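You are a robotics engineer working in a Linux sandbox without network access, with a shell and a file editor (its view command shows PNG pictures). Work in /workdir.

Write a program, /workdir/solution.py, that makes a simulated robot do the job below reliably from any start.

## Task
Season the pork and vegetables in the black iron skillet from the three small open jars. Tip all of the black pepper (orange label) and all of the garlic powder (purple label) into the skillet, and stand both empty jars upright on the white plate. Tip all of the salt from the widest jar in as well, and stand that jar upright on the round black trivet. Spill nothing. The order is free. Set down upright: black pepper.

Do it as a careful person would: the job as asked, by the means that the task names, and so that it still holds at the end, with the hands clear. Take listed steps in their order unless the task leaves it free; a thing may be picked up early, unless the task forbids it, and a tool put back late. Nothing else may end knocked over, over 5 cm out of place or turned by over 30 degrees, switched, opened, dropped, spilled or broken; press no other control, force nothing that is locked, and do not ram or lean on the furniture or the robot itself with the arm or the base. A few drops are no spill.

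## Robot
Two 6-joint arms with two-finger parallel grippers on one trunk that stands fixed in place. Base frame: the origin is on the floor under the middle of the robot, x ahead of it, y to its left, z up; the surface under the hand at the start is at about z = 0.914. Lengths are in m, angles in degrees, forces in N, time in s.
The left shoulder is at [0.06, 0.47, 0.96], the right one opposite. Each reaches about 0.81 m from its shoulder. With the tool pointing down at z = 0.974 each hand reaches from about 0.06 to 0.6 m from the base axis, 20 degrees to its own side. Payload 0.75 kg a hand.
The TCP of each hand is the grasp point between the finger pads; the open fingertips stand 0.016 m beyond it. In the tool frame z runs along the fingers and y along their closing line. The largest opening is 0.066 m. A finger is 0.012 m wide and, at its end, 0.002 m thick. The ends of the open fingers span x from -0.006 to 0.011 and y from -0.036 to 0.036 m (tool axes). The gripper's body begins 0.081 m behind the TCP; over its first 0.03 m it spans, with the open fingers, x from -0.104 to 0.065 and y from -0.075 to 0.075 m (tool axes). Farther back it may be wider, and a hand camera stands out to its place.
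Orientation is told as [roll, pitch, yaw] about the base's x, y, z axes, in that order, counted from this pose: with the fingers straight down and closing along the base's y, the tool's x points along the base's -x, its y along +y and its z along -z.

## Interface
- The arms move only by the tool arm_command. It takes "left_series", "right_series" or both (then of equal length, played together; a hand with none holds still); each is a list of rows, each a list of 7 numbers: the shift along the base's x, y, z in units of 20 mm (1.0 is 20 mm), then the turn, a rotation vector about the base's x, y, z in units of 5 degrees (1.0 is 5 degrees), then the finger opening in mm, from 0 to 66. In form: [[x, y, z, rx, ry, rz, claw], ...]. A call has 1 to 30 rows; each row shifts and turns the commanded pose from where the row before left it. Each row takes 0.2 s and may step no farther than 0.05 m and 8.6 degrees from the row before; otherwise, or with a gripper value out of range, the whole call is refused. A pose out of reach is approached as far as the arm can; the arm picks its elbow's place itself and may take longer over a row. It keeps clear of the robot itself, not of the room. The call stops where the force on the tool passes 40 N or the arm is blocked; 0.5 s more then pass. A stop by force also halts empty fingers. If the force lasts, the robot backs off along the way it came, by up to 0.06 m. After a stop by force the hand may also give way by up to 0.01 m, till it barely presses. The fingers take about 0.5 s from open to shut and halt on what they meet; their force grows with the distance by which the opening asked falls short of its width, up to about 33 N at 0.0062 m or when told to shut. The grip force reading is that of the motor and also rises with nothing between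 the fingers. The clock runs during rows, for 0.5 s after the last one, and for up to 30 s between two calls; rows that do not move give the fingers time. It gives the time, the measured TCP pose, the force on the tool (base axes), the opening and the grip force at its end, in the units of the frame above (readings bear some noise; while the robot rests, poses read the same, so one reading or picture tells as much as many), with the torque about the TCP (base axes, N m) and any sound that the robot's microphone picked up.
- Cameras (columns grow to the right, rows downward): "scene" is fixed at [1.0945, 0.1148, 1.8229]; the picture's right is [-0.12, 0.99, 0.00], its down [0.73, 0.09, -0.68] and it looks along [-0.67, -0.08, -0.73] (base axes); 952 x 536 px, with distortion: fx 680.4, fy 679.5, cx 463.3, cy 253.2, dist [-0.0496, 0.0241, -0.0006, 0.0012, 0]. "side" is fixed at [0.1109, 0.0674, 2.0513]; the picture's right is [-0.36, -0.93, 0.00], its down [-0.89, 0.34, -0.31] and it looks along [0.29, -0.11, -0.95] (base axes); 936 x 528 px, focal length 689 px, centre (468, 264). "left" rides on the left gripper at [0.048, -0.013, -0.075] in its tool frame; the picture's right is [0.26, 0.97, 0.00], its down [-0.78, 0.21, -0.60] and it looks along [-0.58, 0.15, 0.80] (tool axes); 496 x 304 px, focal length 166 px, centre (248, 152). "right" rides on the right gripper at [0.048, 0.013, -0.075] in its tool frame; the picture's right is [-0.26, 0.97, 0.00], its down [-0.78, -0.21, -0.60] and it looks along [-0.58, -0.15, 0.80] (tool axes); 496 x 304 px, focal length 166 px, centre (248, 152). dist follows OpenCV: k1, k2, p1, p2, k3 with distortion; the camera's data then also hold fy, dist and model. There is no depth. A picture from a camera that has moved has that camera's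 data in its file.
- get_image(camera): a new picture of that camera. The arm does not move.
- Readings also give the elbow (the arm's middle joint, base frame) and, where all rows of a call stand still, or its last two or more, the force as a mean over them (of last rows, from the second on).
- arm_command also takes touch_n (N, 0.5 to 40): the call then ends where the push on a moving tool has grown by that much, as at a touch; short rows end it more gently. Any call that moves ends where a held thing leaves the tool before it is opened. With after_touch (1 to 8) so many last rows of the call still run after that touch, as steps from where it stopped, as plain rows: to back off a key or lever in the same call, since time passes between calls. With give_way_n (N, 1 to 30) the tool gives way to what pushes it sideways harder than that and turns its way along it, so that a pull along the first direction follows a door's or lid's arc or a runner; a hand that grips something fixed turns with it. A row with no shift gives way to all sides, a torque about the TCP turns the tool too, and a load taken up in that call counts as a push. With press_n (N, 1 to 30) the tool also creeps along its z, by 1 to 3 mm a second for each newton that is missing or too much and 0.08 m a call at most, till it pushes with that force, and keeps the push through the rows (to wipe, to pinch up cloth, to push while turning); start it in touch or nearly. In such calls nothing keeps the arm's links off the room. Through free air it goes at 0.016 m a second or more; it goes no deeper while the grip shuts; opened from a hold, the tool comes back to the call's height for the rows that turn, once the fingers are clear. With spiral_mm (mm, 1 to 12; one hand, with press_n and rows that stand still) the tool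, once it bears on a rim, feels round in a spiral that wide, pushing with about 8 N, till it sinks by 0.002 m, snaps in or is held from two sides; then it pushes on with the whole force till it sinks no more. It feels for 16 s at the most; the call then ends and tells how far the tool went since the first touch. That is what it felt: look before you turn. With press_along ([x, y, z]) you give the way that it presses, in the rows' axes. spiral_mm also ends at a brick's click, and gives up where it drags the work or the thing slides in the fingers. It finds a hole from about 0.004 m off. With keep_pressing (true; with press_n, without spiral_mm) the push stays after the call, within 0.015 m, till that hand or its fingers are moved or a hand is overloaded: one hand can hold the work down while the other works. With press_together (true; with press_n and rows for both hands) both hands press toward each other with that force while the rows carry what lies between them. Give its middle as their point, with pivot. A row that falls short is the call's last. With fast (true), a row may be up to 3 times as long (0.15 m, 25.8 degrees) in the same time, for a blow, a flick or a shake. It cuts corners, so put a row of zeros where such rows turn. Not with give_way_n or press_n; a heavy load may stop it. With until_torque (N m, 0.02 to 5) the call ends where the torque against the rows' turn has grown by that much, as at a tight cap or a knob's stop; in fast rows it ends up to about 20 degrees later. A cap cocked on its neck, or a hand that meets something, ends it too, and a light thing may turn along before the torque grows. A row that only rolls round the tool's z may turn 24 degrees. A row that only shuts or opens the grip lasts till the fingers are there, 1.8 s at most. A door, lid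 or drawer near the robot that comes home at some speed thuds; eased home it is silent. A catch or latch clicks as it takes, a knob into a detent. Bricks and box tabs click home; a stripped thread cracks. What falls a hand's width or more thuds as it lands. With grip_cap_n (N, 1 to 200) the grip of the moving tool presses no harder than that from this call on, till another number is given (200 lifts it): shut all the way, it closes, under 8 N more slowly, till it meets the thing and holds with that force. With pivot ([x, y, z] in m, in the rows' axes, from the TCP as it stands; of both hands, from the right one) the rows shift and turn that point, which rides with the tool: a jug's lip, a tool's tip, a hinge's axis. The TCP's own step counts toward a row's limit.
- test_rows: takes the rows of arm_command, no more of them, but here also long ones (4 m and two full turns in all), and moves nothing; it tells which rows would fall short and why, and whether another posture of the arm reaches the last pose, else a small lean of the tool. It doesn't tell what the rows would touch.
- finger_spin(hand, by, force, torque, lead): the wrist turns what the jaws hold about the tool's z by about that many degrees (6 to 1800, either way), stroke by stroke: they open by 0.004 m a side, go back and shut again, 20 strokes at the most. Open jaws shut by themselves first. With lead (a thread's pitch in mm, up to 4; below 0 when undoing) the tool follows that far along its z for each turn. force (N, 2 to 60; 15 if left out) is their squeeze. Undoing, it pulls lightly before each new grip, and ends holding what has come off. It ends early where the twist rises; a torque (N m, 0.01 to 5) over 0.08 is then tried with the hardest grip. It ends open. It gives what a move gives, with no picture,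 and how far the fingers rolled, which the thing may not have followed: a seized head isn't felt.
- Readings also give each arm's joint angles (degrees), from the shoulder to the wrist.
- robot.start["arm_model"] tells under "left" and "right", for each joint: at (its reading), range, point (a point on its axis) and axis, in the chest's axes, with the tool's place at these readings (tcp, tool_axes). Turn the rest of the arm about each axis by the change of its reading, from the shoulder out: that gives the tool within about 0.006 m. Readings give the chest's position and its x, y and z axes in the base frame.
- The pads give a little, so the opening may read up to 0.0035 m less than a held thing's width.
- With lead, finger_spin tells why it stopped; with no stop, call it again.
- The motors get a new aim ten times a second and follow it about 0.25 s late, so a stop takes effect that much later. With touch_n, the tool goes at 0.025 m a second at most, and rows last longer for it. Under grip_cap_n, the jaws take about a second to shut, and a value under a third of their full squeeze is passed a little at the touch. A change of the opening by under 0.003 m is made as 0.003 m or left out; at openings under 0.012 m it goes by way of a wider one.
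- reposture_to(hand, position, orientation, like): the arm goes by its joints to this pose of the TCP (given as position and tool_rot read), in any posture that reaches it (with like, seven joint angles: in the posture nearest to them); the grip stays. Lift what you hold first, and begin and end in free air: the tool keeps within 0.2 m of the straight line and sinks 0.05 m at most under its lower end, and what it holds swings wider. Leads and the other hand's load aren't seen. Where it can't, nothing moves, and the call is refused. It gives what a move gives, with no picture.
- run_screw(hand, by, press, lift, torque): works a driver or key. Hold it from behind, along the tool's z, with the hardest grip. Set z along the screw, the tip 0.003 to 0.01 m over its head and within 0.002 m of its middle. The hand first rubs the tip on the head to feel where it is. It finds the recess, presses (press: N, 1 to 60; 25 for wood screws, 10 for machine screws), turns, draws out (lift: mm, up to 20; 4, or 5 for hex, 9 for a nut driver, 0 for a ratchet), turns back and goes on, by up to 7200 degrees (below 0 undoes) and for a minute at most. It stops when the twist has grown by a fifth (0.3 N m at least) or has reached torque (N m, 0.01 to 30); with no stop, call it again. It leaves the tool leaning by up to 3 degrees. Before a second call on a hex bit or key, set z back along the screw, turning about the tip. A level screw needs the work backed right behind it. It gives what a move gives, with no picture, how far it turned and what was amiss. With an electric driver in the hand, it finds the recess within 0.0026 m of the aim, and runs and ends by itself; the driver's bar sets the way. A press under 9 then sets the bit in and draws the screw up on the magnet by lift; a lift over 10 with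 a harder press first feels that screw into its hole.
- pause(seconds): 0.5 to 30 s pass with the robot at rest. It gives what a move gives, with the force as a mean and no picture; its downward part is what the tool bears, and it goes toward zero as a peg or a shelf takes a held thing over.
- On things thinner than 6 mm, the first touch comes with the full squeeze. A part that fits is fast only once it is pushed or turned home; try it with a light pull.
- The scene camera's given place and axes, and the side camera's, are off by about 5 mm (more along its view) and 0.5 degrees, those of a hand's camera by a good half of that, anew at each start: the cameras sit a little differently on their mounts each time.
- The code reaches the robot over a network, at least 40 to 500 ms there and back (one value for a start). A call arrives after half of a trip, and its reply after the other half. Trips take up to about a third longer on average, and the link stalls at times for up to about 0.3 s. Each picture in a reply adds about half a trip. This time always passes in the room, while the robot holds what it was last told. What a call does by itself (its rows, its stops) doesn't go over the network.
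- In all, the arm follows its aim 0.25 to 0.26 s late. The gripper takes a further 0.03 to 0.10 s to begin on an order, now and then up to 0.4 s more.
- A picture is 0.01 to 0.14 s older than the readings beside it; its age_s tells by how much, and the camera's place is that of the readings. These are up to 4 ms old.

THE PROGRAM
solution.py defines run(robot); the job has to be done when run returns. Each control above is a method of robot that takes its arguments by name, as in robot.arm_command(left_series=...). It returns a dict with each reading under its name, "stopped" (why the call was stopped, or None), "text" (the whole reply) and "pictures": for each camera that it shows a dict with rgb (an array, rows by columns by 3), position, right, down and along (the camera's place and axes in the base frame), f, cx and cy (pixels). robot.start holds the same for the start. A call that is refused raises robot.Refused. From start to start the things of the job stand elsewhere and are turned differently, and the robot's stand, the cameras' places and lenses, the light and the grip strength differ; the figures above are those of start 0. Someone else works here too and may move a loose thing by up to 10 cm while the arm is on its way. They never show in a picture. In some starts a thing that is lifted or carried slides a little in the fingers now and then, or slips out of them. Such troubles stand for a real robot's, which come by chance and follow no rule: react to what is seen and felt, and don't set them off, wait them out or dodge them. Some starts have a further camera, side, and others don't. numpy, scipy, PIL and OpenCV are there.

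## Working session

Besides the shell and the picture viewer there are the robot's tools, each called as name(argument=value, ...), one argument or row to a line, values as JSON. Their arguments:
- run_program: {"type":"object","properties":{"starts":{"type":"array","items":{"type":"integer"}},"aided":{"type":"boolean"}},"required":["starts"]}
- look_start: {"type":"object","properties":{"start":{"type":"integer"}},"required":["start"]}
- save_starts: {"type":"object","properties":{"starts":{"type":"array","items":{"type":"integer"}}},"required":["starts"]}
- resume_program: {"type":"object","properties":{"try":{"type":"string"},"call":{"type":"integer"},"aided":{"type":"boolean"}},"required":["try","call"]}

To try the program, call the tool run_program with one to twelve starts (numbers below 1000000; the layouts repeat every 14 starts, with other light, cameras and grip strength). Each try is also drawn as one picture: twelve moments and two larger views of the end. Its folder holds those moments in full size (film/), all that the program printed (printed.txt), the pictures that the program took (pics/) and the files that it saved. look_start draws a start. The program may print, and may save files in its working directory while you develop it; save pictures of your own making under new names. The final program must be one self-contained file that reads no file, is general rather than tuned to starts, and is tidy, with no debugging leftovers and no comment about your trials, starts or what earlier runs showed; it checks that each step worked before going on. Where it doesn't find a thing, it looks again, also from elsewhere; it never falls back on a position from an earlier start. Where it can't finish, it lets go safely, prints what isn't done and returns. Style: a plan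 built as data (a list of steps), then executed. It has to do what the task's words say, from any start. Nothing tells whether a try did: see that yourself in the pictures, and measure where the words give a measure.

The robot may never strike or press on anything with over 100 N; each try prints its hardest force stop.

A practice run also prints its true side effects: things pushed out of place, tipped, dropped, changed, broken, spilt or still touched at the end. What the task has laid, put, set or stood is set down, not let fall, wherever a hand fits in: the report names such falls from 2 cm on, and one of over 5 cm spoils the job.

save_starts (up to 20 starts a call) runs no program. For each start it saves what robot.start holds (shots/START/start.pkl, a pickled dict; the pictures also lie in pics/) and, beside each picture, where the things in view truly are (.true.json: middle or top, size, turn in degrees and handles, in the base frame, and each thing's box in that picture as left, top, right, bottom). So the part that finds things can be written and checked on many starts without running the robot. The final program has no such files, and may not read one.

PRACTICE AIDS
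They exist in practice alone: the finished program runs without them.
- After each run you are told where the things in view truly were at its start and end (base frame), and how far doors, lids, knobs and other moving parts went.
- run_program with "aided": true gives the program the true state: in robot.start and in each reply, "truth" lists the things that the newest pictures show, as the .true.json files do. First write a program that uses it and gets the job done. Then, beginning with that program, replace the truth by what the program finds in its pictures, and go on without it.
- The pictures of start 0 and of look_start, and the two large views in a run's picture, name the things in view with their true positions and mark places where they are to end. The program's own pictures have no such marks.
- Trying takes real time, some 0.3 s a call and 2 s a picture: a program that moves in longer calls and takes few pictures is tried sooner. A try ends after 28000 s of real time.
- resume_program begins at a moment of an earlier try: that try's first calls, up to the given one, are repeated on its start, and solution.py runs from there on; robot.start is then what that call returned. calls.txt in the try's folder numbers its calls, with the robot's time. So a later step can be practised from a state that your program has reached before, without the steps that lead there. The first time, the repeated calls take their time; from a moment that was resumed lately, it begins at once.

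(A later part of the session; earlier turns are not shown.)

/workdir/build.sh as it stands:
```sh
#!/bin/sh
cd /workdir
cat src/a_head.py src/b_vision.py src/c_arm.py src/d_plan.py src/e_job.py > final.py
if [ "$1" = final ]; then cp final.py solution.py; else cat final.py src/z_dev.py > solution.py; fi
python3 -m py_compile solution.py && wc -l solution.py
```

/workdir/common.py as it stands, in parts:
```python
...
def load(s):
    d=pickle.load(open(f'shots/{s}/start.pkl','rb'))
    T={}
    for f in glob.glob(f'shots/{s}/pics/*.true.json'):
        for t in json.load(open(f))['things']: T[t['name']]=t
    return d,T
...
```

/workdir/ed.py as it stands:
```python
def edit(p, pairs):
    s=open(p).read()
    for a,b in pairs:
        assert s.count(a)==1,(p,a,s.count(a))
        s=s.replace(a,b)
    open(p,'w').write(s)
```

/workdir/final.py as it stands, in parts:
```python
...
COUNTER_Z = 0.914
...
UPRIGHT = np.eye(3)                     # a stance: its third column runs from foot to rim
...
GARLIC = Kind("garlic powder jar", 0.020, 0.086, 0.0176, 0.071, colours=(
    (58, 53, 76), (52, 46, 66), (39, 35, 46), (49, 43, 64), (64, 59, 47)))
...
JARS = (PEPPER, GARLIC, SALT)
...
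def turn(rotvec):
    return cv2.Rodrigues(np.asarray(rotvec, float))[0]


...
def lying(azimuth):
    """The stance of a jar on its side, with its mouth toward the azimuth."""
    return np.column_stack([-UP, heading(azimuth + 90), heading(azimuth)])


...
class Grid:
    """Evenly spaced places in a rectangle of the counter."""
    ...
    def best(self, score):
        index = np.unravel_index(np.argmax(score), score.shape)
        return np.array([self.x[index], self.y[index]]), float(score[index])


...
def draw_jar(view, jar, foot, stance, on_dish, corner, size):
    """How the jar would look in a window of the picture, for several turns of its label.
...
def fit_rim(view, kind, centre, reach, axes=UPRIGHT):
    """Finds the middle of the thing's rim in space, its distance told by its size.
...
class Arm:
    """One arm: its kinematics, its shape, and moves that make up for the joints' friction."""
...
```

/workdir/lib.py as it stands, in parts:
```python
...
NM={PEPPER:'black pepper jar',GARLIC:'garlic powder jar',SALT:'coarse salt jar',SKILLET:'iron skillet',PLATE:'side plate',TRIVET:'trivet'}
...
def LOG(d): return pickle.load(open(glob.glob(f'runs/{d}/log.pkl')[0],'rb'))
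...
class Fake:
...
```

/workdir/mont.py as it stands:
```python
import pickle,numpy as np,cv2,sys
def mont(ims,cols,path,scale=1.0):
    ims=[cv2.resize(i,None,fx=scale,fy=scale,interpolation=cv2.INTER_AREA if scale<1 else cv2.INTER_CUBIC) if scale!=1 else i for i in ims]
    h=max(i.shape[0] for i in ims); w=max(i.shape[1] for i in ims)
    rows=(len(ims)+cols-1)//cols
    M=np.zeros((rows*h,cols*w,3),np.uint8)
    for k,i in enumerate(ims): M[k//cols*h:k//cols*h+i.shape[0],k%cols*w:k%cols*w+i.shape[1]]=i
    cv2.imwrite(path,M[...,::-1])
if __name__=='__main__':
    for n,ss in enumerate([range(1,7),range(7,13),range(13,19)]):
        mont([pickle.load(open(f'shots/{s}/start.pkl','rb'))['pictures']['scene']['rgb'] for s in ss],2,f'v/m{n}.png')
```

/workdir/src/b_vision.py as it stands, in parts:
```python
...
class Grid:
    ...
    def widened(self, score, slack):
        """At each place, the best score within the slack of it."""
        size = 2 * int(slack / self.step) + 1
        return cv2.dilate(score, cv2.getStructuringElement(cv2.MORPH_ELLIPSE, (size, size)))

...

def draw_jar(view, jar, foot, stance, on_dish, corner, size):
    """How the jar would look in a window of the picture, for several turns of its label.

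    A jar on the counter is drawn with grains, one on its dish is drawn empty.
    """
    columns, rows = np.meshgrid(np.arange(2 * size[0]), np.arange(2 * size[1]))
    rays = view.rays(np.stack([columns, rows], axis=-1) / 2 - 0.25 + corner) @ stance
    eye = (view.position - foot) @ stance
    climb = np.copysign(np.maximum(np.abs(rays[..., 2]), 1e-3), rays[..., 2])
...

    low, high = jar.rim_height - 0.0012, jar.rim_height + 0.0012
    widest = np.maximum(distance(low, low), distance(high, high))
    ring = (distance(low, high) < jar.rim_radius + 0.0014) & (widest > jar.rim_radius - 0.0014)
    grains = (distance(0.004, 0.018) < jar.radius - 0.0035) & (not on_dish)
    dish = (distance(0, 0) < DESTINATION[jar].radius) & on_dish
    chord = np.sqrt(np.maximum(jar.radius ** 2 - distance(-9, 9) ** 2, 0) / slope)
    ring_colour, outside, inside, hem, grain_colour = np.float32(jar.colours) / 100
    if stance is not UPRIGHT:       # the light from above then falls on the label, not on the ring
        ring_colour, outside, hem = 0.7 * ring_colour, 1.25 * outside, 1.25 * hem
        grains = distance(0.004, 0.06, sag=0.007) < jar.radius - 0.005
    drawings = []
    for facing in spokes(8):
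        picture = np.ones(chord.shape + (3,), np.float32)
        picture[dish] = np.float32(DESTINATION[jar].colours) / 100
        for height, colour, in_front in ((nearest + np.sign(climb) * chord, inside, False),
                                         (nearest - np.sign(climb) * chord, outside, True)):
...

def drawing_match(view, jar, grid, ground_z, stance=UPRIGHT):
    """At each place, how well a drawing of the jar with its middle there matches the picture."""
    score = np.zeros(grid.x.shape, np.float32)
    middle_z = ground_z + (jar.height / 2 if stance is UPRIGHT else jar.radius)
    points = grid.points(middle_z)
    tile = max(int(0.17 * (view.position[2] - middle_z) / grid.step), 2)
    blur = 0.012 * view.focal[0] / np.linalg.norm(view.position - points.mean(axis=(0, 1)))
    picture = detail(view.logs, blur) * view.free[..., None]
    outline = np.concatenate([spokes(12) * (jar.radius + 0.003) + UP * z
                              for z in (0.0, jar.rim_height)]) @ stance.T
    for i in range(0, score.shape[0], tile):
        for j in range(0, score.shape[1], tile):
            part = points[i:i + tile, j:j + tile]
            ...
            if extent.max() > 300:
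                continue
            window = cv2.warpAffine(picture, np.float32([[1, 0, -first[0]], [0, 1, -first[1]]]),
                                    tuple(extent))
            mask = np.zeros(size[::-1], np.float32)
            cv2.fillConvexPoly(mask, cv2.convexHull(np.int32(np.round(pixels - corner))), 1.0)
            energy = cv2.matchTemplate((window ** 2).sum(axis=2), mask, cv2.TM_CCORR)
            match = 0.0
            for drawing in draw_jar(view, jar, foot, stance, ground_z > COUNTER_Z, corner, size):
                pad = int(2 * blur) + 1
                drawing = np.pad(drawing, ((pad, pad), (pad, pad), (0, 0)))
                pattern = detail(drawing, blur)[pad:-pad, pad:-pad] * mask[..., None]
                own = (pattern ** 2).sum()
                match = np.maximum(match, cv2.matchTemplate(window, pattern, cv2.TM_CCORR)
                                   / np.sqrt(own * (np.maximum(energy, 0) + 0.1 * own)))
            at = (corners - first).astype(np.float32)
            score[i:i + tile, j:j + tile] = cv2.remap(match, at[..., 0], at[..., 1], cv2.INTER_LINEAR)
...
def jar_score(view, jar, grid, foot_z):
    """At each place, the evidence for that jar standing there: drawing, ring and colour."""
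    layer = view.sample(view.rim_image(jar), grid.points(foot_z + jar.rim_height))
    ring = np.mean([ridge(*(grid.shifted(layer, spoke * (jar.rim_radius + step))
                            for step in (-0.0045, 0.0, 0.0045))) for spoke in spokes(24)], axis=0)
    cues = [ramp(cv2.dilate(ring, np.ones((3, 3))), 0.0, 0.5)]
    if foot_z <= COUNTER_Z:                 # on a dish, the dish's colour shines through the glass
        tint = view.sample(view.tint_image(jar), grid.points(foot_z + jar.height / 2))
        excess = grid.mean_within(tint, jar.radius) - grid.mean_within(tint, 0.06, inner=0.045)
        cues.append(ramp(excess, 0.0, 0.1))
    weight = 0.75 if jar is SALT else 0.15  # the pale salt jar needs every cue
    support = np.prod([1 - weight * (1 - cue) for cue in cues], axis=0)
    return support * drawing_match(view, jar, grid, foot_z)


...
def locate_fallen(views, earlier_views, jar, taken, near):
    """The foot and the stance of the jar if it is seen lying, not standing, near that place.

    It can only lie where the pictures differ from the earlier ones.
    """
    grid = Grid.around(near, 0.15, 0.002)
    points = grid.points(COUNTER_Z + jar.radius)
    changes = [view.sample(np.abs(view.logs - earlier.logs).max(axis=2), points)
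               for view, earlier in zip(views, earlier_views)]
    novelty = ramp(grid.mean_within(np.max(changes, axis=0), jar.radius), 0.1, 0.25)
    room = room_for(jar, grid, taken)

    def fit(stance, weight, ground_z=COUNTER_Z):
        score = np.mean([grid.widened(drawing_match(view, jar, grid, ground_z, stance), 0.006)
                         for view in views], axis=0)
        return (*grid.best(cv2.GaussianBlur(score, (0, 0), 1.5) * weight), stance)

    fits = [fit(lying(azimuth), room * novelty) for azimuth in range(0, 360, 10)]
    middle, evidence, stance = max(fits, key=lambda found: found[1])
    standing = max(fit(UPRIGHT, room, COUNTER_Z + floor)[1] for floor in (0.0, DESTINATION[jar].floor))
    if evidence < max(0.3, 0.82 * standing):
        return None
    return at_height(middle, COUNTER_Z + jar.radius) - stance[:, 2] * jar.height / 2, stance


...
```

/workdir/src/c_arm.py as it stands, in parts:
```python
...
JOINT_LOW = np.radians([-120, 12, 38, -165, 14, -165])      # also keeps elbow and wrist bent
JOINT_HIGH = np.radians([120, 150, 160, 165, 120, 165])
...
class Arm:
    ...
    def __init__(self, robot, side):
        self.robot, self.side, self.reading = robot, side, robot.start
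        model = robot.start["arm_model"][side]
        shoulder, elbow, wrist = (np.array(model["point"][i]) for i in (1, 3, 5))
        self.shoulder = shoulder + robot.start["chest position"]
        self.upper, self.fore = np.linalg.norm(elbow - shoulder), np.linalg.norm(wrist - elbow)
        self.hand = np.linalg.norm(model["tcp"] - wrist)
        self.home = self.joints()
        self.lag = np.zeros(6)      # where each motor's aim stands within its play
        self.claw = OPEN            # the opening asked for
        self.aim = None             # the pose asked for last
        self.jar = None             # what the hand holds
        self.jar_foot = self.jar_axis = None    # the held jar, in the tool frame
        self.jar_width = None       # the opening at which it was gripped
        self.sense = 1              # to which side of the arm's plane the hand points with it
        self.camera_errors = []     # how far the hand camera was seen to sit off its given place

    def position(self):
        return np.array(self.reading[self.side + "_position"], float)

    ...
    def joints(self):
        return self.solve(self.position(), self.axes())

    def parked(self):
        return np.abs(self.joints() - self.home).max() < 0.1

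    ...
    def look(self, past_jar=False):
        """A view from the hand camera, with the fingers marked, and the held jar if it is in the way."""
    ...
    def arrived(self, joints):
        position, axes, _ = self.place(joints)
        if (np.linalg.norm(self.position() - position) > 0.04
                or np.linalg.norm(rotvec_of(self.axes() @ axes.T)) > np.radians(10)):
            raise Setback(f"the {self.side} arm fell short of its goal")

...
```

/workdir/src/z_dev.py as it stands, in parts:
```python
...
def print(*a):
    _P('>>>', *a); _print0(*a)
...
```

```bash
cd /workdir && ls runs | tr '\n' ' ' | cut -c1-2500; echo; grep -l "slid\|slipped" runs/*/printed.txt | tr '\n' ' '; echo; grep -H "slid\|slipped" runs/*/printed.txt | cut -c1-130; ls -la src | cut -c20-
```

```text
003_start5 004_start3 004_start4 005_start5 006_start5 007_start0 007_start1 007_start2 007_start3 007_start4 007_start8 008_start1 008_start10 008_start11 008_start3 008_start6 008_start7 008_start8 008_start9 009_start12 009_start13 009_start14 009_start16 010_start1005 010_start142 010_start2019 010_start250003 010_start27 010_start30002 010_start41207 010_start480011 010_start612345 010_start830018 011_start142 012_start0 012_start11 012_start12 012_start2 013_start1 013_start142 013_start480011 014_start142 015_start12 015_start13 015_start2 015_start5 016_start0 016_start13 016_start7 017_start1 017_start10 017_start11 017_start2 017_start4 017_start5 017_start8 017_start9 018_start10 018_start2 018_start3 018_start4 018_start5 018_start6 018_start8 018_start9 019_start0 019_start1 019_start11 019_start12 019_start7 020_start11 021_start11 022_start11 023_start13 023_start2 023_start5 023_start9 024_start200 024_start201 024_start202 024_start203 024_start204 024_start205 024_start206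 024_start207 024_start208 024_start209 025_start208 026_start208 027_start200 028_start200 

runs/007_start1/printed.txt runs/007_start3/printed.txt runs/007_start8/printed.txt runs/008_start1/printed.txt runs/010_start142/printed.txt runs/010_start480011/printed.txt runs/012_start12/printed.txt runs/015_start13/printed.txt runs/016_start0/printed.txt runs/016_start13/printed.txt runs/016_start7/printed.txt runs/017_start1/printed.txt runs/017_start11/printed.txt runs/018_start8/printed.txt runs/018_start9/printed.txt runs/019_start11/printed.txt runs/020_start11/printed.txt runs/023_start9/printed.txt runs/024_start200/printed.txt runs/024_start202/printed.txt runs/024_start208/printed.txt 
runs/007_start1/printed.txt:tip salt jar: the salt jar slipped out of the fingers
runs/007_start3/printed.txt:take salt jar: the salt jar slipped out of the fingers
runs/007_start8/printed.txt:take salt jar: the salt jar slipped out of the fingers
runs/008_start1/printed.txt:take, black pepper jar: the black pepper jar slipped out of the fingers
runs/010_start142/printed.txt:take, garlic powder jar: the garlic powder jar slipped out of the fingers
runs/010_start480011/printed.txt:take, salt jar: the salt jar slipped out of the fingers
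runs/012_start12/printed.txt:retrieve the garlic powder jar slipped out of the fingers
runs/015_start13/printed.txt:take, salt jar: the salt jar has slid in the fingers
runs/016_start0/printed.txt:take, garlic powder jar: the garlic powder jar has slid in the fingers
runs/016_start0/printed.txt:take, black pepper jar: the black pepper jar has slid in the fingers
runs/016_start0/printed.txt:take, salt jar: the salt jar has slid in the fingers
runs/016_start13/printed.txt:take, garlic powder jar: the garlic powder jar has slid in the fingers
runs/016_start13/printed.txt:take, black pepper jar: the black pepper jar has slid in the fingers
runs/016_start13/printed.txt:take, salt jar: the salt jar has slid in the fingers
runs/016_start7/printed.txt:take, garlic powder jar: the garlic powder jar has slid in the fingers
runs/016_start7/printed.txt:take, black pepper jar: the black pepper jar has slid in the fingers
runs/016_start7/printed.txt:take, salt jar: the salt jar has slid in the fingers
runs/017_start1/printed.txt:take, black pepper jar: the black pepper jar slipped out of the fingers
runs/017_start11/printed.txt:take, garlic powder jar: the garlic powder jar has slid in the fingers
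runs/018_start8/printed.txt:take, black pepper jar: the black pepper jar slipped out of the fingers
runs/018_start9/printed.txt:take, salt jar: the salt jar slipped out of the fingers
runs/019_start11/printed.txt:take, garlic powder jar: the garlic powder jar slipped out of the fingers
runs/020_start11/printed.txt:take, salt jar: the salt jar has slid in the fingers
runs/023_start9/printed.txt:take, salt jar: the salt jar has slid in the fingers
runs/024_start200/printed.txt:take, black pepper jar: the black pepper jar slipped out of the fingers
runs/024_start202/printed.txt:take, salt jar: the salt jar has slid in the fingers
runs/024_start208/printed.txt:take, garlic powder jar: the garlic powder jar has slid in the fingers
runs/024_start208/printed.txt:take, salt jar: the salt jar slipped out of the fingers

 agent   4096 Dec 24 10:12 .
 agent   4096 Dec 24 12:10 ..
 agent   3102 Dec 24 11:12 a_head.py
 agent  19447 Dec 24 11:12 b_vision.py
 agent  12750 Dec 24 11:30 c_arm.py
 agent   7626 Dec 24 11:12 d_plan.py
 agent  19348 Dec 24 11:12 e_job.py
 agent   2794 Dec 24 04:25 x_lay.py
 agent    871 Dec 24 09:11 x_move.py
 agent    547 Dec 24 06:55 x_neck.py
 agent    166 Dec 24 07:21 x_noside.py
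 agent   2629 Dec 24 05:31 x_res.py
 agent 776080 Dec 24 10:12 x_res2.py
 agent   1104 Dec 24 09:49 x_top.py
 agent   3781 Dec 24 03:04 z_dev.py
```

```bash
cd /workdir && ls runs/024_start208/pics | head -70 | tr '\n' ' '; cat lib.py | head -60
```

```text
000_left.json 000_left.png 000_right.json 000_right.png 000_scene.json 000_scene.png 000_side.json 000_side.png 001_scene.json 001_scene.png 002_side.json 002_side.png 003_scene.json 003_scene.png 004_side.json 004_side.png 005_scene.json 005_scene.png 006_side.json 006_side.png 007_scene.json 007_scene.png 008_side.json 008_side.png 009_scene.json 009_scene.png 010_side.json 010_side.png 011_scene.json 011_scene.png 012_side.json 012_side.png 018_scene.json 018_scene.png 019_side.json 019_side.png 020_left.json 020_left.png 023_left.json 023_left.png 025_left.json 025_left.png 027_left.json 027_left.png 031_left.json 031_left.png 032_scene.json 032_scene.png 033_side.json 033_side.png 055_scene.json 055_scene.png 056_side.json 056_side.png 062_scene.json 062_scene.png 063_side.json 063_side.png 064_left.json 064_left.png 065_scene.json 065_scene.png 066_side.json 066_side.png 073_scene.json 073_scene.png 074_side.json 074_side.png 075_scene.json 075_scene.png from common import *
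import os,sys,time
exec(open('final.py').read())
NM={PEPPER:'black pepper jar',GARLIC:'garlic powder jar',SALT:'coarse salt jar',SKILLET:'iron skillet',PLATE:'side plate',TRIVET:'trivet'}
DISHES=(SKILLET,PLATE,TRIVET)
def LOG(d): return pickle.load(open(glob.glob(f'runs/{d}/log.pkl')[0],'rb'))
def pic(L,i): return list(L[i][1]['pictures'].values())[0]
def gray(a,k=100,o=128): return np.repeat(np.clip(a*k+o,0,255).astype(np.uint8)[...,None],3,2)
class Fake:
    def __init__(s,start): s.start=start
    def get_image(s,camera): return s.rep
def tfoot(k,T):
    t=T[NM[k]]; return np.array([t['centre'][0]-(0.0625 if k is SKILLET else 0),t['centre'][1],t['foot_top_z'][0]])
def replay(pats,tags):
    """yields run, index, tag, arm, truth, reply for hand pictures with such tags"""
    for d in sorted(sum([glob.glob(f'runs/{a}*') for a in pats],[])):
        L=pickle.load(open(d+'/log.pkl','rb')); f=Fake(L[0][1]); A={h:Arm(f,h) for h in('left','right')}; T={}; last=L[0][1]
        for i,(t,r) in enumerate(L):
            for x in r.get('truth',[]): T[x['name']]=x
            if 'left_position' in r: last=r
            elif t.endswith('look'):
                h=list(r['pictures'])[0]; a=A[h]; a.reading=last; f.rep=r
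                if t in tags: yield d[5:].replace('_start','_'),i,t,a,T,r
                elif t=='take/confirm/sight/look': a.look()
def near_jar(a,T): return min(JARS,key=lambda k:np.linalg.norm(tfoot(k,T)+UP*0.04-a.position()-0.04*a.axes()[:,2]))
```

```bash
cd /workdir && cat > t_tilt0.py <<'E'
from common import *
import pickle, glob
for d in sorted(glob.glob('runs/01[5-9]*')+glob.glob('runs/02[0-3]*')):
    try: L=pickle.load(open(d+'/log.pkl','rb'))
    except Exception as e: continue
    last=None; out=[]
    for i,(t,r) in enumerate(L):
        if 'left_position' in r: last=r
        elif 'watch_grip' in t and r.get('truth'):
            h=list(r['pictures'])[0]
            p=np.array(last[h+'_position'])
            js=[x for x in r['truth'] if x['name'].endswith('jar')]
            if not js: continue
            x=min(js,key=lambda x:np.linalg.norm(np.array(x['centre'])-p))
            out.append('%d%s:%s w%.0f t%s'%(i,t[0],x['name'][:2],last[h+'_width']*1000,x.get('tilt',0)))
    print(d[5:],' | '.join(out))
print(x)
E
python3 t_tilt0.py
```

```text
015_start12 196r:bl w38 t3 | 217s:bl w38 t2 | 252_:co w50 t1 | 273s:co w49 t1
015_start13 84r:bl w38 t7 | 105s:bl w38 t4 | 139_:co w47 t3
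015_start2 34_:ga w38 t0 | 55s:ga w38 t1 | 114r:bl w38 t4 | 136s:bl w38 t2 | 172_:co w51 t0 | 193s:co w51 t1
015_start5 105_:ga w38 t1 | 126s:ga w38 t1 | 163_:co w50 t1 | 185s:co w50 t1
016_start0 24t:ga w36 t0 | 61t:ga w37 t0 | 82s:ga w37 t1 | 120t:bl w33 t1 | 160t:bl w36 t0 | 181s:bl w36 t1 | 222t:co w50 t1 | 261t:co w50 t1 | 283s:co w50 t1
016_start13 24t:ga w36 t1 | 62t:ga w36 t1 | 85s:ga w36 t1 | 122t:bl w34 t1 | 160t:bl w36 t0 | 182s:bl w36 t2 | 222t:co w46 t1 | 258t:co w50 t1 | 279s:co w50 t2
016_start7 27t:ga w33 t0 | 63t:ga w37 t1 | 84s:ga w37 t0 | 123t:bl w35 t2 | 160t:bl w36 t1 | 182s:bl w36 t1 | 227t:co w43 t1 | 264t:co w51 t1 | 285s:co w50 t1
017_start1 18t:ga w37 t1 | 34s:ga w37 t1 | 89t:bl w37 t1 | 105s:bl w37 t2 | 139t:co w51 t1 | 155s:co w51 t1
017_start10 16t:bl w35 t0 | 32s:bl w35 t1 | 69t:ga w36 t1 | 85s:ga w36 t1 | 123t:co w52 t0 | 140s:co w52 t1 | 204t:co w51 t0 | 211s:co w51 t1 | 253t:co w51 t0 | 260s:co w51 t1 | 308t:co w51 t0 | 315s:co w51 t1 | 360t:co w51 t0 | 367s:co w51 t1 | 411t:co w51 t0 | 418s:co w51 t1 | 463t:co w51 t0 | 470s:co w51 t1 | 515t:co w51 t0 | 522s:co w51 t1
017_start11 19t:bl w38 t1 | 36s:bl w38 t1 | 68t:ga w34 t3 | 99t:ga w37 t0 | 116s:ga w37 t1 | 152t:co w51 t1 | 168s:co w51 t4
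017_start2 19t:ga w38 t0 | 86t:bl w37 t1
017_start4 79t:ga w37 t1 | 95s:ga w37 t0 | 130t:co w51 t1 | 146s:co w51 t0
017_start5 18t:ga w37 t1 | 34s:ga w37 t1 | 67t:bl w36 t0 | 84s:bl w36 t1 | 120t:co w50 t1 | 137s:co w50 t0
017_start8 23t:bl w38 t0 | 40s:bl w38 t3 | 78t:ga w38 t1 | 95s:ga w38 t3 | 129t:co w51 t1 | 146s:co w51 t3
017_start9 17t:ga w38 t1 | 33s:ga w38 t8 | 67t:bl w37 t1 | 84s:bl w37 t2 | 121t:co w51 t1 | 137s:co w50 t1
018_start10 18t:bl w35 t1 | 39s:bl w35 t1 | 76t:ga w36 t1 | 96s:ga w36 t1 | 134t:co w52 t0 | 159s:co w52 t1
018_start2 18t:ga w38 t0 | 34s:ga w38 t1 | 65t:bl w37 t0 | 83s:bl w37 t1 | 124t:co w50 t0 | 144s:co w50 t2
018_start3 24t:bl w37 t0 | 44s:bl w36 t3 | 77t:ga w36 t1 | 93s:ga w36 t1 | 129t:co w52 t0 | 150s:co w52 t0
018_start4 20t:bl w38 t0 | 36s:bl w38 t1 | 67t:ga w37 t1 | 83s:ga w37 t1 | 120t:co w51 t1 | 140s:co w51 t0
018_start5 17t:bl w37 t1 | 33s:bl w37 t1 | 67t:ga w38 t0 | 84s:ga w38 t1 | 121t:co w50 t1 | 141s:co w50 t1 | 307t:co w50 t1 | 314s:co w50 t1
018_start6 21t:ga w35 t1 | 37s:ga w35 t2 | 74t:bl w36 t1 | 91s:bl w36 t1 | 128t:co w49 t1 | 148s:co w49 t1
018_start8 41r:bl w38 t4 | 62s:bl w38 t3 | 97t:ga w37 t1 | 119s:ga w37 t5 | 154t:co w51 t1 | 179s:co w51 t5
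018_start9 18t:ga w38 t0 | 42s:ga w38 t1 | 78t:bl w37 t1 | 98s:bl w37 t2 | 156t:co w49 t0 | 177s:co w48 t3
019_start0 32t:ga w37 t0 | 53s:ga w37 t1 | 87t:bl w37 t0 | 131s:bl w37 t1 | 176t:co w51 t1 | 208s:co w51 t0
019_start1 26t:ga w37 t1 | 57s:ga w37 t1 | 94t:bl w38 t1 | 121s:bl w38 t1 | 166t:co w51 t1 | 197s:co w51 t1
019_start11 32t:bl w36 t1 | 59s:bl w36 t1 | 172t:co w51 t1 | 210s:co w51 t2
019_start12 31t:ga w38 t1 | 63s:ga w38 t1 | 100t:bl w36 t1 | 137s:bl w36 t1 | 185t:co w49 t1 | 222s:co w49 t0
019_start7 34t:ga w37 t1 | 55s:ga w37 t0 | 90t:bl w37 t1 | 117s:bl w37 t0 | 161t:co w51 t0 | 199s:co w50 t1
020_start11 35t:bl w37 t0 | 61s:bl w37 t1 | 104t:ga w37 t0 | 136s:ga w37 t1 | 174t:co w50 t1 | 223t:co w51 t0 | 261s:co w50 t1
021_start11 41r:ga w38 t9 | 76s:ga w38 t3
022_start11 21r:ga w37 t8 | 43s:ga w37 t5
023_start13 19t:ga w36 t1 | 37s:ga w36 t1 | 73t:bl w36 t1 | 90s:bl w36 t2 | 124t:co w51 t1 | 140s:co w50 t3
023_start2 20t:ga w38 t0 | 36s:ga w38 t0 | 70t:bl w38 t1 | 88s:bl w38 t0 | 127t:co w50 t0 | 143s:co w50 t2
023_start5 19t:bl w36 t1 | 35s:bl w36 t1 | 68t:ga w38 t0 | 85s:ga w38 t1 | 122t:co w51 t1 | 139s:co w51 t1
023_start9 20t:ga w38 t1 | 36s:ga w38 t3 | 70t:bl w37 t1 | 87s:bl w37 t1 | 124t:co w45 t2 | 157t:co w51 t1 | 173s:co w50 t1
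{'name': 'coarse salt jar', 'centre': [0.489, -0.292, 1.018], 'size': [0.054, 0.054, 0.08], 'yaw': -57.0, 'tilt': 1, 'foot_top_z': [0.978, 1.058]}
```

View /workdir/runs/024_start208/pics/031_left.png

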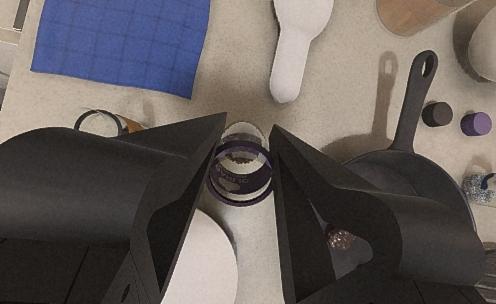

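```bash
cd /workdir && cat > t_tilt1.py <<'E'
from common import *
import pickle, glob
def crop(rgb): return cv2.resize(np.ascontiguousarray(rgb[90:250,170:320]),None,fx=2.6,fy=2.6,interpolation=cv2.INTER_CUBIC)
ims=[crop(cv2.imread('runs/024_start208/pics/031_left.png'))]
for d,i in (('017_start11',68),('017_start11',99),('023_start9',124),('016_start7',27),('016_start7',227),('015_start13',139),('021_start11',41)):
    L=pickle.load(open('runs/'+d+'/log.pkl','rb'))
    ims.append(crop(list(L[i][1]['pictures'].values())[0]['rgb'][...,::-1]))
cv2.imwrite('v/a.png',np.vstack([np.hstack(ims[:4]),np.hstack(ims[4:])]))
E
python3 t_tilt1.py; cat src/x_neck.py
```

```text
# ---- experiment: let each jar slide to its neck once, by opening the fingers a little in the air
_wg1 = Job.watch_grip; _DONE = set()
def _slide(job, arm):
    jar = arm.jar
    if jar not in _DONE:
        _DONE.add(jar)
        p = arm.aim
        arm.move(moved(p, UP * (COUNTER_Z + jar.rim_height - 0.004 - p[2])), speed=0.05)
        arm.set_claw(2 * jar.radius + 0.003); arm.set_claw(0.0)
        arm.move(p, speed=0.08)
        _P('>>> test: slid', jar.name, arm.jar_width, arm.width())
    return _wg1(job, arm)
Job.watch_grip = _slide
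```

View /workdir/v/a.png

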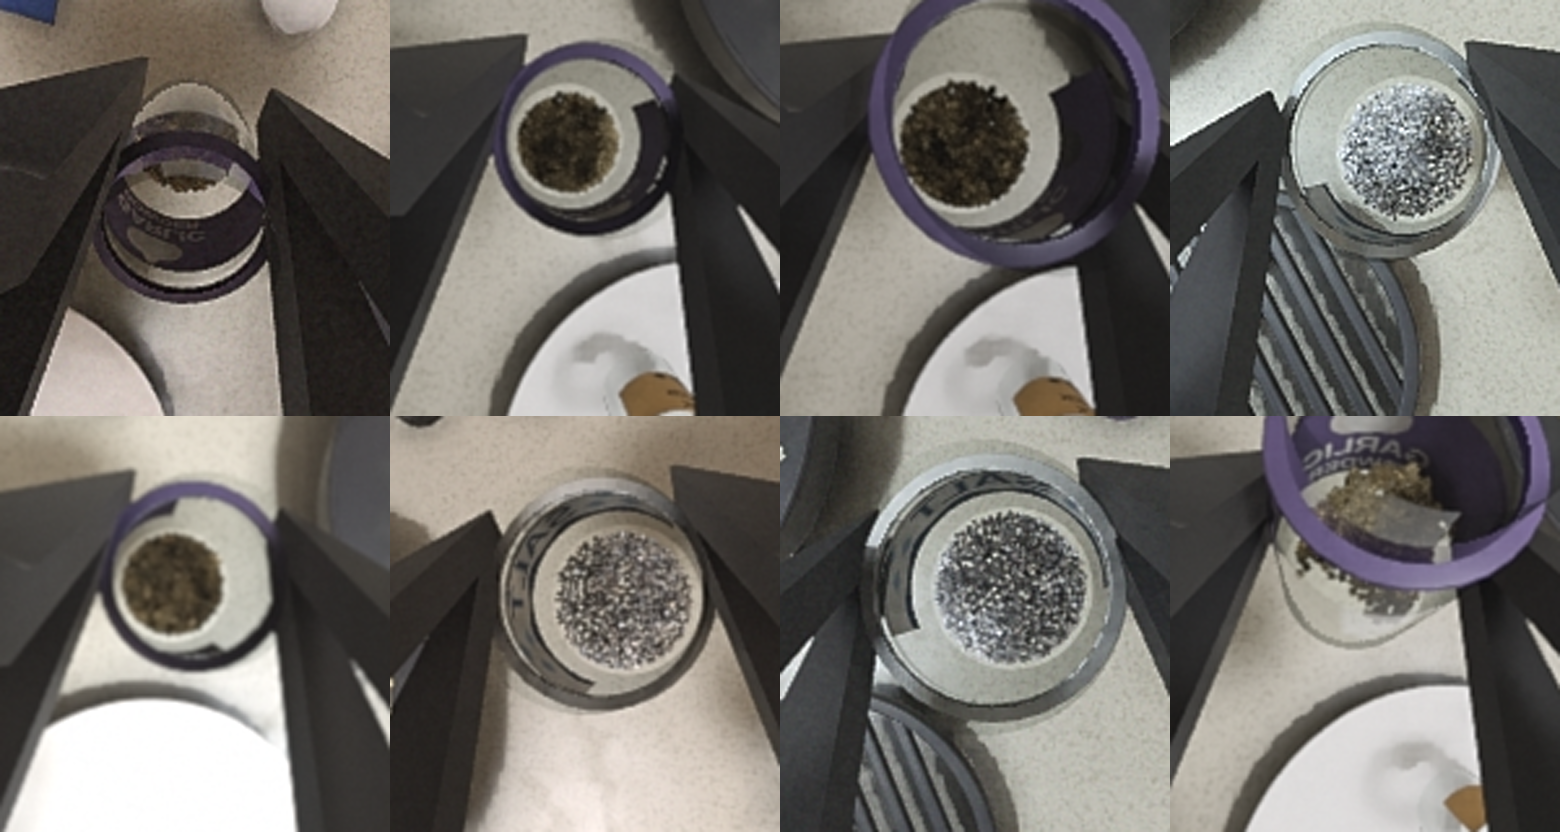

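```bash
cd /workdir && grep -n " tip/move" runs/021_start11/out.txt | cut -c1-170; grep -n " tip/move" runs/023_start13/out.txt | cut -c1-170; grep -n "tip" runs/024_start200/printed.txt; cat runs/027_start200/printed.txt runs/028_start200/printed.txt | cut -c1-400
```

```text
79:55 tip/move/follow t409.5 l 17 d [ 84.3 -24.1  14.7] at [ 0.5673 -0.0459  1.1079] F [-18.7, 13.0, -2.4] w 0.0378 
81:56 tip/move/follow t415.3 l 26 d [-38.3 -15.9  19.4] at [ 0.5394 -0.0647  1.1012] F [19.8, -17.5, -5.0] w 0.0378 
83:58 tip/move/follow t424.4 l 30 d [-32.2  51.    6.1] at [ 0.5058 -0.0128  1.1094] F [1.5, -0.4, -8.3] w 0.0378 
85:59 tip/move/follow t425.7 l 3 d [-21.1   1.9   8.3] at [ 0.4834 -0.011   1.1218] F [-0.2, 1.5, -8.2] w 0.0378 
36:24 tip/move/follow t47.7 l 17 d [ 49.4 -30.6   9. ] at [ 0.4629 -0.0884  1.0589] F [12.7, -13.0, 1.2] w 0.0363 
38:25 tip/move/follow t48.7 l 2 d [-3.3  0.6 22.7] at [ 0.4646 -0.0882  1.0722] F [18.2, -17.3, 0.6] w 0.0363 
40:26 tip/move/follow t53.1 l 19 d [-27.  -20.2 -26.9] at [ 0.434  -0.1058  1.0751] F [1.8, -2.8, 4.4] w 0.0363 
42:28 tip/move/follow t62.6 l 30 d [-7.4 45.3 27.7] at [ 0.4284 -0.0621  1.0798] F [-5.8, 8.4, -10.0] w 0.0363 
44:29 tip/move/follow t63.8 l 3 d [-19.    8.4  -0.4] at [ 0.4101 -0.0532  1.0828] F [-7.0, 10.5, -10.6] w 0.0363 
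126:78 tip/move/follow t135.0 l 15 d [ 52.8 -28.7  -0.7] at [ 0.4539 -0.0699  1.0664] F [2.0, -0.5, 3.7] w 0.0359 
128:79 tip/move/follow t140.0 l 22 d [-31.2 -18.8   4. ] at [ 0.4251 -0.0878  1.0697] F [2.9, -2.7, 4.6] w 0.0363 
130:81 tip/move/follow t149.2 l 30 d [-6.7 42.7 32.6] at [ 0.4208 -0.0473  1.0757] F [-1.8, 3.9, -9.2] w 0.0363 
132:82 tip/move/follow t150.7 l 3 d [-18.1   6.5  -0.4] at [ 0.4022 -0.0406  1.0811] F [-5.2, 7.8, -9.3] w 0.0363 
214:129 tip/move/follow t234.2 r 14 d [53.8 24.  -9.5] at [ 0.4541 -0.0314  1.0656] F [1.0, 0.4, 4.8] w 0.0507 
216:130 tip/move/follow t239.3 r 22 d [-26.6  21.7   5.1] at [ 0.4313 -0.0111  1.0698] F [1.9, 1.0, 6.6] w 0.0507 
219:132 tip/move/follow t248.6 r 30 d [-25.1 -44.5  29. ] at [ 0.4084 -0.0534  1.0729] F [1.5, 0.3, -10.2] w 0.0507 
221:133 tip/move/follow t249.5 r 1 d [-6.2 -1.6 -0.1] at [ 0.4022 -0.0551  1.0724] F [2.3, 1.6, -8.9] w 0.0507 
2:tip, black pepper jar: the left arm fell short of its goal
3:tip, black pepper jar: the left arm fell short of its goal
left_position [0.5225, 0.0361, 1.1348]; left_tool_rot [-2.4, 42.4, 120.2]; left_joint angles [39.7, 37.0, 0.0, 29.8, 11.6, 72.2, 161.4]; left_width 0.038; left_contact_force [-19.2, 17.5, -13.2]; [([0.653, 0.185, 0.957], 0, 59.0), ([0.527, 0.031, 1.129], 10, 170.0)]
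left_position [0.5933, -0.0286, 1.0735]; left_tool_rot [-155.8, -71.9, 94.8]; left_joint angles [37.3, 48.9, 0.0, 59.7, 146.1, 41.4, -138.9]; left_width 0.038; left_contact_force [7.0, -5.6, -1.8]; [([0.653, 0.185, 0.957], 0, 59.0), ([0.589, -0.043, 1.074], 153, 65.0)]
```

```bash
cd /workdir && cp -r src src_bak_1230 && cat ed.py && cat > e1.py <<'E'
from ed import edit
edit('src/c_arm.py', [
("        self.home = self.joints()\n", "        self.home = np.clip(self.joints(), JOINT_LOW, JOINT_HIGH)\n"),
("self.home).max() < 0.1", "self.home).max() < 0.2"),
("position) > 0.04\n", "position) > 0.06\n"),
])
edit('src/b_vision.py', [
("    if stance is not UPRIGHT:       # the light from above", "    if stance[2, 2] < 0.5:          # the light from above"),
("def drawing_match(view, jar, grid, ground_z, stance=UPRIGHT):", "def drawing_match(view, jar, grid, middle_z, stance=UPRIGHT, on_dish=False):"),
("    middle_z = ground_z + (jar.height / 2 if stance is UPRIGHT else jar.radius)\n", ""),
("stance, ground_z > COUNTER_Z, corner, size)", "stance, on_dish, corner, size)"),
("drawing_match(view, jar, grid, foot_z)\n", "drawing_match(view, jar, grid, foot_z + jar.height / 2, on_dish=foot_z > COUNTER_Z)\n"),
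("""    def fit(stance, weight, ground_z=COUNTER_Z):
        score = np.mean([grid.widened(drawing_match(view, jar, grid, ground_z, stance), 0.006)
                         for view in views], axis=0)
""", """    def fit(stance, weight, height, floor=0.0):
        score = np.mean([grid.widened(drawing_match(view, jar, grid, COUNTER_Z + floor + height, stance,
                                                    on_dish=floor > 0), 0.006) for view in views], axis=0)
"""),
("fit(lying(azimuth), room * novelty)", "fit(lying(azimuth), room * novelty, jar.radius)"),
("fit(UPRIGHT, room, COUNTER_Z + floor)[1]", "fit(UPRIGHT, room, jar.height / 2, floor)[1]"),
])
E
python3 e1.py && ./build.sh && cat common.py | head -30; cat runs/024_start208/pics/031_left.json | cut -c1-600; cat runs/025_start208/printed.txt runs/026_start208/printed.txt | cut -c1-400
```

```text
def edit(p, pairs):
    s=open(p).read()
    for a,b in pairs:
        assert s.count(a)==1,(p,a,s.count(a))
        s=s.replace(a,b)
    open(p,'w').write(s)
1347 solution.py
import pickle,json,glob,numpy as np,cv2
from mont import mont
def load(s):
    d=pickle.load(open(f'shots/{s}/start.pkl','rb'))
    T={}
    for f in glob.glob(f'shots/{s}/pics/*.true.json'):
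        for t in json.load(open(f))['things']: T[t['name']]=t
    return d,T
def proj(c,P):
    P=np.asarray(P,float)-np.asarray(c['position'])
    x,y,z=P@np.asarray(c['right']),P@np.asarray(c['down']),P@np.asarray(c['along'])
    x,y=x/z,y/z
    if 'dist' in c:
        k1,k2,p1,p2,k3=c['dist']; r=x*x+y*y; k=1+k1*r+k2*r*r+k3*r**3
        x,y=x*k+2*p1*x*y+p2*(r+2*x*x),y*k+p1*(r+2*y*y)+2*p2*x*y
    return np.stack([c['cx']+c['f']*x,c['cy']+c.get('fy',c['f'])*y],-1)
np.set_printoptions(precision=4,suppress=True,linewidth=200)
def circ(c,r,z,n=90):
    a=np.linspace(0,2*np.pi,n,endpoint=False)
    return np.stack([c[0]+r*np.cos(a),c[1]+r*np.sin(a),np.full(n,z)],1)
def draw(im,c,P,col,sc=1,closed=True):
    z=(P-np.asarray(c['position']))@np.asarray(c['along'])
    uv=(proj(c,P)+0.5)*sc-0.5
    for (u,v),zz in zip(uv,z):
        if zz>0.01 and abs(u)<5000 and abs(v)<5000: cv2.circle(im,(int(round(u)),int(round(v))),0 if sc<3 else 1,col,-1)
def loadlog(d):
    L=pickle.load(open(d+'/log.pkl','rb')); T={}
    for tag,r in L:
        for t in r.get('truth',[]): T.setdefault(t['name'],t)
    return L,T
{"position": [0.587, 0.2795, 1.1537], "right": [0.1807, -0.971, 0.1565], "down": [-0.9816, -0.188, -0.0331], "along": [0.0616, -0.1476, -0.9871], "f": 166.2, "cx": 248.0, "cy": 152.0, "age_s": 0.028}
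left_position [0.5968, 0.2676, 1.0666]; left_tool_rot [-0.4, 39.5, 178.7]; left_joint angles [26.1, 19.5, 0.0, 70.9, -19.7, 54.6, -148.6]; left_width 0.027; left_contact_force [1.4, -1.1, -7.7]; [([0.592, 0.267, 1.036], 22, -105.0), ([0.594, 0.393, 0.957], 0, -19.0)]
left_position [0.2783, 0.1432, 1.2001]; left_tool_rot [0.6, 0.0, -12.7]; left_joint angles [56.5, 18.0, 0.0, 36.8, -0.5, 125.6, 43.5]; left_width 0.0657; left_contact_force [5.0, -5.8, 8.3]; [([0.548, 0.269, 0.942], 78, -105.0), ([0.594, 0.393, 0.957], 0, -19.0)]
```

```bash
cd /workdir && cat > t_tilt2.py <<'E'
from lib import *
def lean_scores(view, jar, rim, axes, leans):
    out=[]
    for lean in leans:
        stance = turn(axes[:,1]*np.radians(lean)) @ axes
        middle = rim - stance[:,2]*(jar.rim_height - jar.height/2)
        grid = Grid(middle[:2]-0.016, middle[:2]+0.0161, 0.001)
        s = drawing_match(view, jar, grid, middle[2], stance)
        xy, sc = grid.best(s)
        out.append((sc, lean, (xy-middle[:2])*1000))
    return out
leans=range(-30,31,6)
def show(name, a, view, jar, depth, tilt):
    ax=a.axes(); across=ax[:,1]; axis=ax@np.array([np.cos(np.radians(50)),0,-np.sin(np.radians(50))])
    axes=np.column_stack([np.cross(across,axis),across,axis])
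    t=time.time(); o=lean_scores(view,jar,a.position()+depth*axis,axes,leans); b=max(o,key=lambda x:x[0])
    print(name,jar.name[:4],'true',tilt,'best',b[1],b[2].round(),' '.join('%.2f'%x[0] for x in o),'%.1fs'%(time.time()-t))
def cases(sel):
    for d,idx in sel:
        L=LOG(d); f=Fake(L[0][1]); A={h:Arm(f,h) for h in('left','right')}; last=L[0][1]
        for i,(t,r) in enumerate(L):
            if 'left_position' in r: last=r
            elif t.endswith('look'):
                h=list(r['pictures'])[0]; a=A[h]; a.reading=last; f.rep=r
                if i in idx:
                    js=[x for x in r['truth'] if x['name'].endswith('jar')]
                    x=min(js,key=lambda x:np.linalg.norm(np.array(x['centre'])-a.position()))
                    jar=[k for k in JARS if NM[k]==x['name']][0]
                    yield d+':%d'%i,a,a.look(),jar,x
                elif 'close_on' in t: a.look()
if __name__=='__main__':
    L=LOG('016_start0'); f=Fake(L[0][1]); a=Arm(f,'left')
    a.reading={'left_position':[0.5968, 0.2676, 1.0666],'left_tool_rot':[-0.4, 39.5, 178.7],'left_width':0.027}
    p=json.load(open('runs/024_start208/pics/031_left.json')); p['rgb']=cv2.imread('runs/024_start208/pics/031_left.png')[...,::-1]
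    f.rep={'pictures':{'left':p}}
    for dep in (0.003,-0.004,-0.01): show('208',a,a.look(),GARLIC,dep,22)
    for n,a,v,jar,x in cases([('016_start0',(24,120,222)),('016_start13',(24,122,222)),('016_start7',(27,123,227)),('017_start11',(68,)),('023_start9',(124,)),('020_start11',(174,)),('015_start13',(139,))]):
        show(n,a,v,jar,0.0,x['tilt'])
E
python3 t_tilt2.py
```

```text
208 garl true 22 best 18 [-16.  -2.] 0.17 0.17 0.17 0.17 0.20 0.20 0.18 0.20 0.23 0.21 0.20 2.9s
208 garl true 22 best 18 [13.  3.] 0.17 0.19 0.19 0.19 0.17 0.15 0.18 0.21 0.23 0.23 0.21 2.7s
208 garl true 22 best 18 [14.  4.] 0.17 0.19 0.21 0.21 0.21 0.18 0.18 0.23 0.23 0.22 0.21 2.3s
016_start0:24 garl true 0 best 0 [-1.  4.] 0.19 0.22 0.27 0.35 0.41 0.43 0.39 0.33 0.26 0.24 0.26 2.6s
016_start0:120 blac true 1 best 0 [-7.  6.] 0.31 0.37 0.39 0.43 0.55 0.55 0.46 0.44 0.35 0.18 0.19 2.4s
016_start0:222 salt true 1 best 6 [-8. -8.] 0.28 0.24 0.24 0.29 0.33 0.36 0.46 0.45 0.40 0.32 0.27 3.2s
016_start13:24 garl true 1 best 0 [-2.  4.] 0.19 0.23 0.26 0.30 0.38 0.44 0.42 0.38 0.32 0.28 0.25 2.5s
016_start13:122 blac true 1 best 0 [-6.  3.] 0.22 0.39 0.43 0.48 0.49 0.51 0.47 0.39 0.29 0.22 0.20 2.5s
016_start13:222 salt true 1 best -6 [-1. -1.] 0.25 0.22 0.23 0.36 0.39 0.34 0.27 0.26 0.27 0.28 0.26 3.3s
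016_start7:27 garl true 0 best -6 [1. 3.] 0.16 0.22 0.22 0.33 0.44 0.43 0.33 0.29 0.24 0.18 0.12 2.5s
016_start7:123 blac true 2 best 0 [-5.  1.] 0.20 0.31 0.36 0.41 0.50 0.50 0.48 0.43 0.32 0.19 0.18 2.4s
016_start7:227 salt true 1 best 0 [-11.   0.] 0.23 0.19 0.21 0.21 0.23 0.31 0.29 0.21 0.25 0.14 0.15 3.3s
017_start11:68 garl true 3 best 0 [2. 3.] 0.14 0.15 0.20 0.25 0.30 0.38 0.36 0.34 0.27 0.23 0.13 2.5s
023_start9:124 salt true 2 best 6 [ 0. -4.] 0.19 0.18 0.18 0.15 0.14 0.19 0.23 0.15 0.15 0.15 0.16 3.5s
020_start11:174 salt true 1 best -6 [ 6. 13.] 0.28 0.30 0.33 0.40 0.42 0.41 0.31 0.27 0.25 0.29 0.33 3.5s
015_start13:139 salt true 3 best -6 [-1.  0.] 0.22 0.22 0.27 0.35 0.44 0.40 0.26 0.30 0.31 0.26 0.21 3.5s
```

```bash
cd /workdir && cat > t_tilt3.py <<'E'
from t_tilt2 import *
def est(a, view, jar, depth, reach=(0.022,0.006,0.016), slack=0.003):
    ax=a.axes(); across=ax[:,1]; axis=ax@np.array([np.cos(np.radians(50)),0,-np.sin(np.radians(50))])
    axes=np.column_stack([np.cross(across,axis),across,axis])
    rim,score=fit_rim(view,jar,a.position()+depth*axis,reach,axes)
    out=[]
    for lean in leans:
        stance = turn(axes[:,1]*np.radians(lean)) @ axes
        middle = rim - stance[:,2]*(jar.rim_height - jar.height/2)
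        grid = Grid(middle[:2]-slack, middle[:2]+slack+1e-4, 0.001)
        out.append(drawing_match(view, jar, grid, middle[2], stance).max())
    return rim,score,out,axes
def show(name,a,view,jar,depth,tilt):
    t=time.time(); rim,s,o,axes=est(a,view,jar,depth)
    print(name,jar.name[:4],'true',tilt,'ring %.2f'%s,((rim-a.position())@axes*1000).round(),'best',leans[int(np.argmax(o))],' '.join('%.2f'%x for x in o),'%.1fs'%(time.time()-t))
    return rim,axes
if __name__=='__main__':
    L=LOG('016_start0'); f=Fake(L[0][1]); a=Arm(f,'left')
    a.reading={'left_position':[0.5968, 0.2676, 1.0666],'left_tool_rot':[-0.4, 39.5, 178.7],'left_width':0.027}
    p=json.load(open('runs/024_start208/pics/031_left.json')); p['rgb']=cv2.imread('runs/024_start208/pics/031_left.png')[...,::-1]
    f.rep={'pictures':{'left':p}}
    v=a.look(); rim,axes=show('208',a,v,GARLIC,0,22)
    ims=[]
    for lean in (0,22):
        st=turn(axes[:,1]*np.radians(lean))@axes
        for dr in draw_jar(v,GARLIC,rim-st[:,2]*0.071,st,False,np.array([170,90]),np.array([150,160]))[::4]:
            ims.append((np.exp(dr)*180*(0.5+0.5*v.free[90:250,170:320,None])).clip(0,255).astype(np.uint8)[...,::-1])
    ims.append(np.ascontiguousarray(p['rgb'][90:250,170:320,::-1]))
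    cv2.imwrite('v/a.png',cv2.resize(np.hstack(ims),None,fx=2,fy=2))
    for n,a,v,jar,x in cases([('016_start0',(24,120,222)),('016_start13',(24,122,222)),('016_start7',(27,123,227)),('017_start11',(68,)),('023_start9',(124,)),('020_start11',(174,)),('015_start13',(139,))]):
        show(n,a,v,jar,0.0,x['tilt'])
E
python3 t_tilt3.py
```

```text
208 garl true 22 ring 0.51 [ 18.   2. -14.] best 18 0.13 0.15 0.21 0.21 0.22 0.20 0.24 0.30 0.36 0.35 0.13 0.7s
016_start0:24 garl true 0 ring 0.70 [ 3. -0.  6.] best 0 0.12 0.18 0.28 0.39 0.45 0.52 0.44 0.37 0.33 0.29 0.27 0.9s
016_start0:120 blac true 1 ring 0.84 [8. 0. 8.] best 0 0.18 0.18 0.25 0.33 0.49 0.68 0.47 0.34 0.24 0.19 0.19 0.9s
016_start0:222 salt true 1 ring 0.43 [ 0. -2.  5.] best -6 0.15 0.20 0.22 0.27 0.28 0.24 0.21 0.21 0.20 0.20 0.22 1.0s
016_start13:24 garl true 1 ring 0.72 [ 5. -0.  8.] best 0 0.13 0.17 0.22 0.33 0.42 0.56 0.51 0.41 0.37 0.28 0.24 0.9s
016_start13:122 blac true 1 ring 0.76 [7. 0. 8.] best 0 0.11 0.14 0.20 0.28 0.40 0.65 0.55 0.34 0.25 0.17 0.14 0.9s
016_start13:222 salt true 1 ring 0.50 [ 4. -1. -4.] best 0 0.11 0.18 0.22 0.28 0.42 0.47 0.34 0.29 0.29 0.30 0.27 0.9s
016_start7:27 garl true 0 ring 0.58 [ 4. -0.  2.] best 0 0.17 0.17 0.21 0.34 0.46 0.54 0.43 0.36 0.30 0.21 0.15 0.8s
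016_start7:123 blac true 2 ring 0.80 [ 4. -1.  7.] best 0 0.18 0.24 0.33 0.42 0.57 0.65 0.41 0.27 0.20 0.16 0.13 0.9s
016_start7:227 salt true 1 ring 0.42 [  6.  -4. -17.] best -6 0.09 0.10 0.17 0.25 0.35 0.33 0.19 0.20 0.21 0.20 0.20 0.8s
017_start11:68 garl true 3 ring 0.69 [ 3. -0.  2.] best 6 0.09 0.10 0.20 0.30 0.40 0.47 0.53 0.38 0.33 0.27 0.21 0.8s
023_start9:124 salt true 2 ring 0.46 [ -3.  -1. -20.] best -6 0.13 0.13 0.13 0.16 0.20 0.18 0.16 0.11 0.15 0.13 0.12 0.7s
020_start11:174 salt true 1 ring 0.40 [  2.   0. -12.] best 6 0.34 0.32 0.34 0.36 0.35 0.32 0.38 0.37 0.34 0.31 0.32 0.8s
015_start13:139 salt true 3 ring 0.44 [ 2. -2. -6.] best 0 0.18 0.13 0.18 0.30 0.42 0.52 0.39 0.29 0.32 0.31 0.23 0.8s
```

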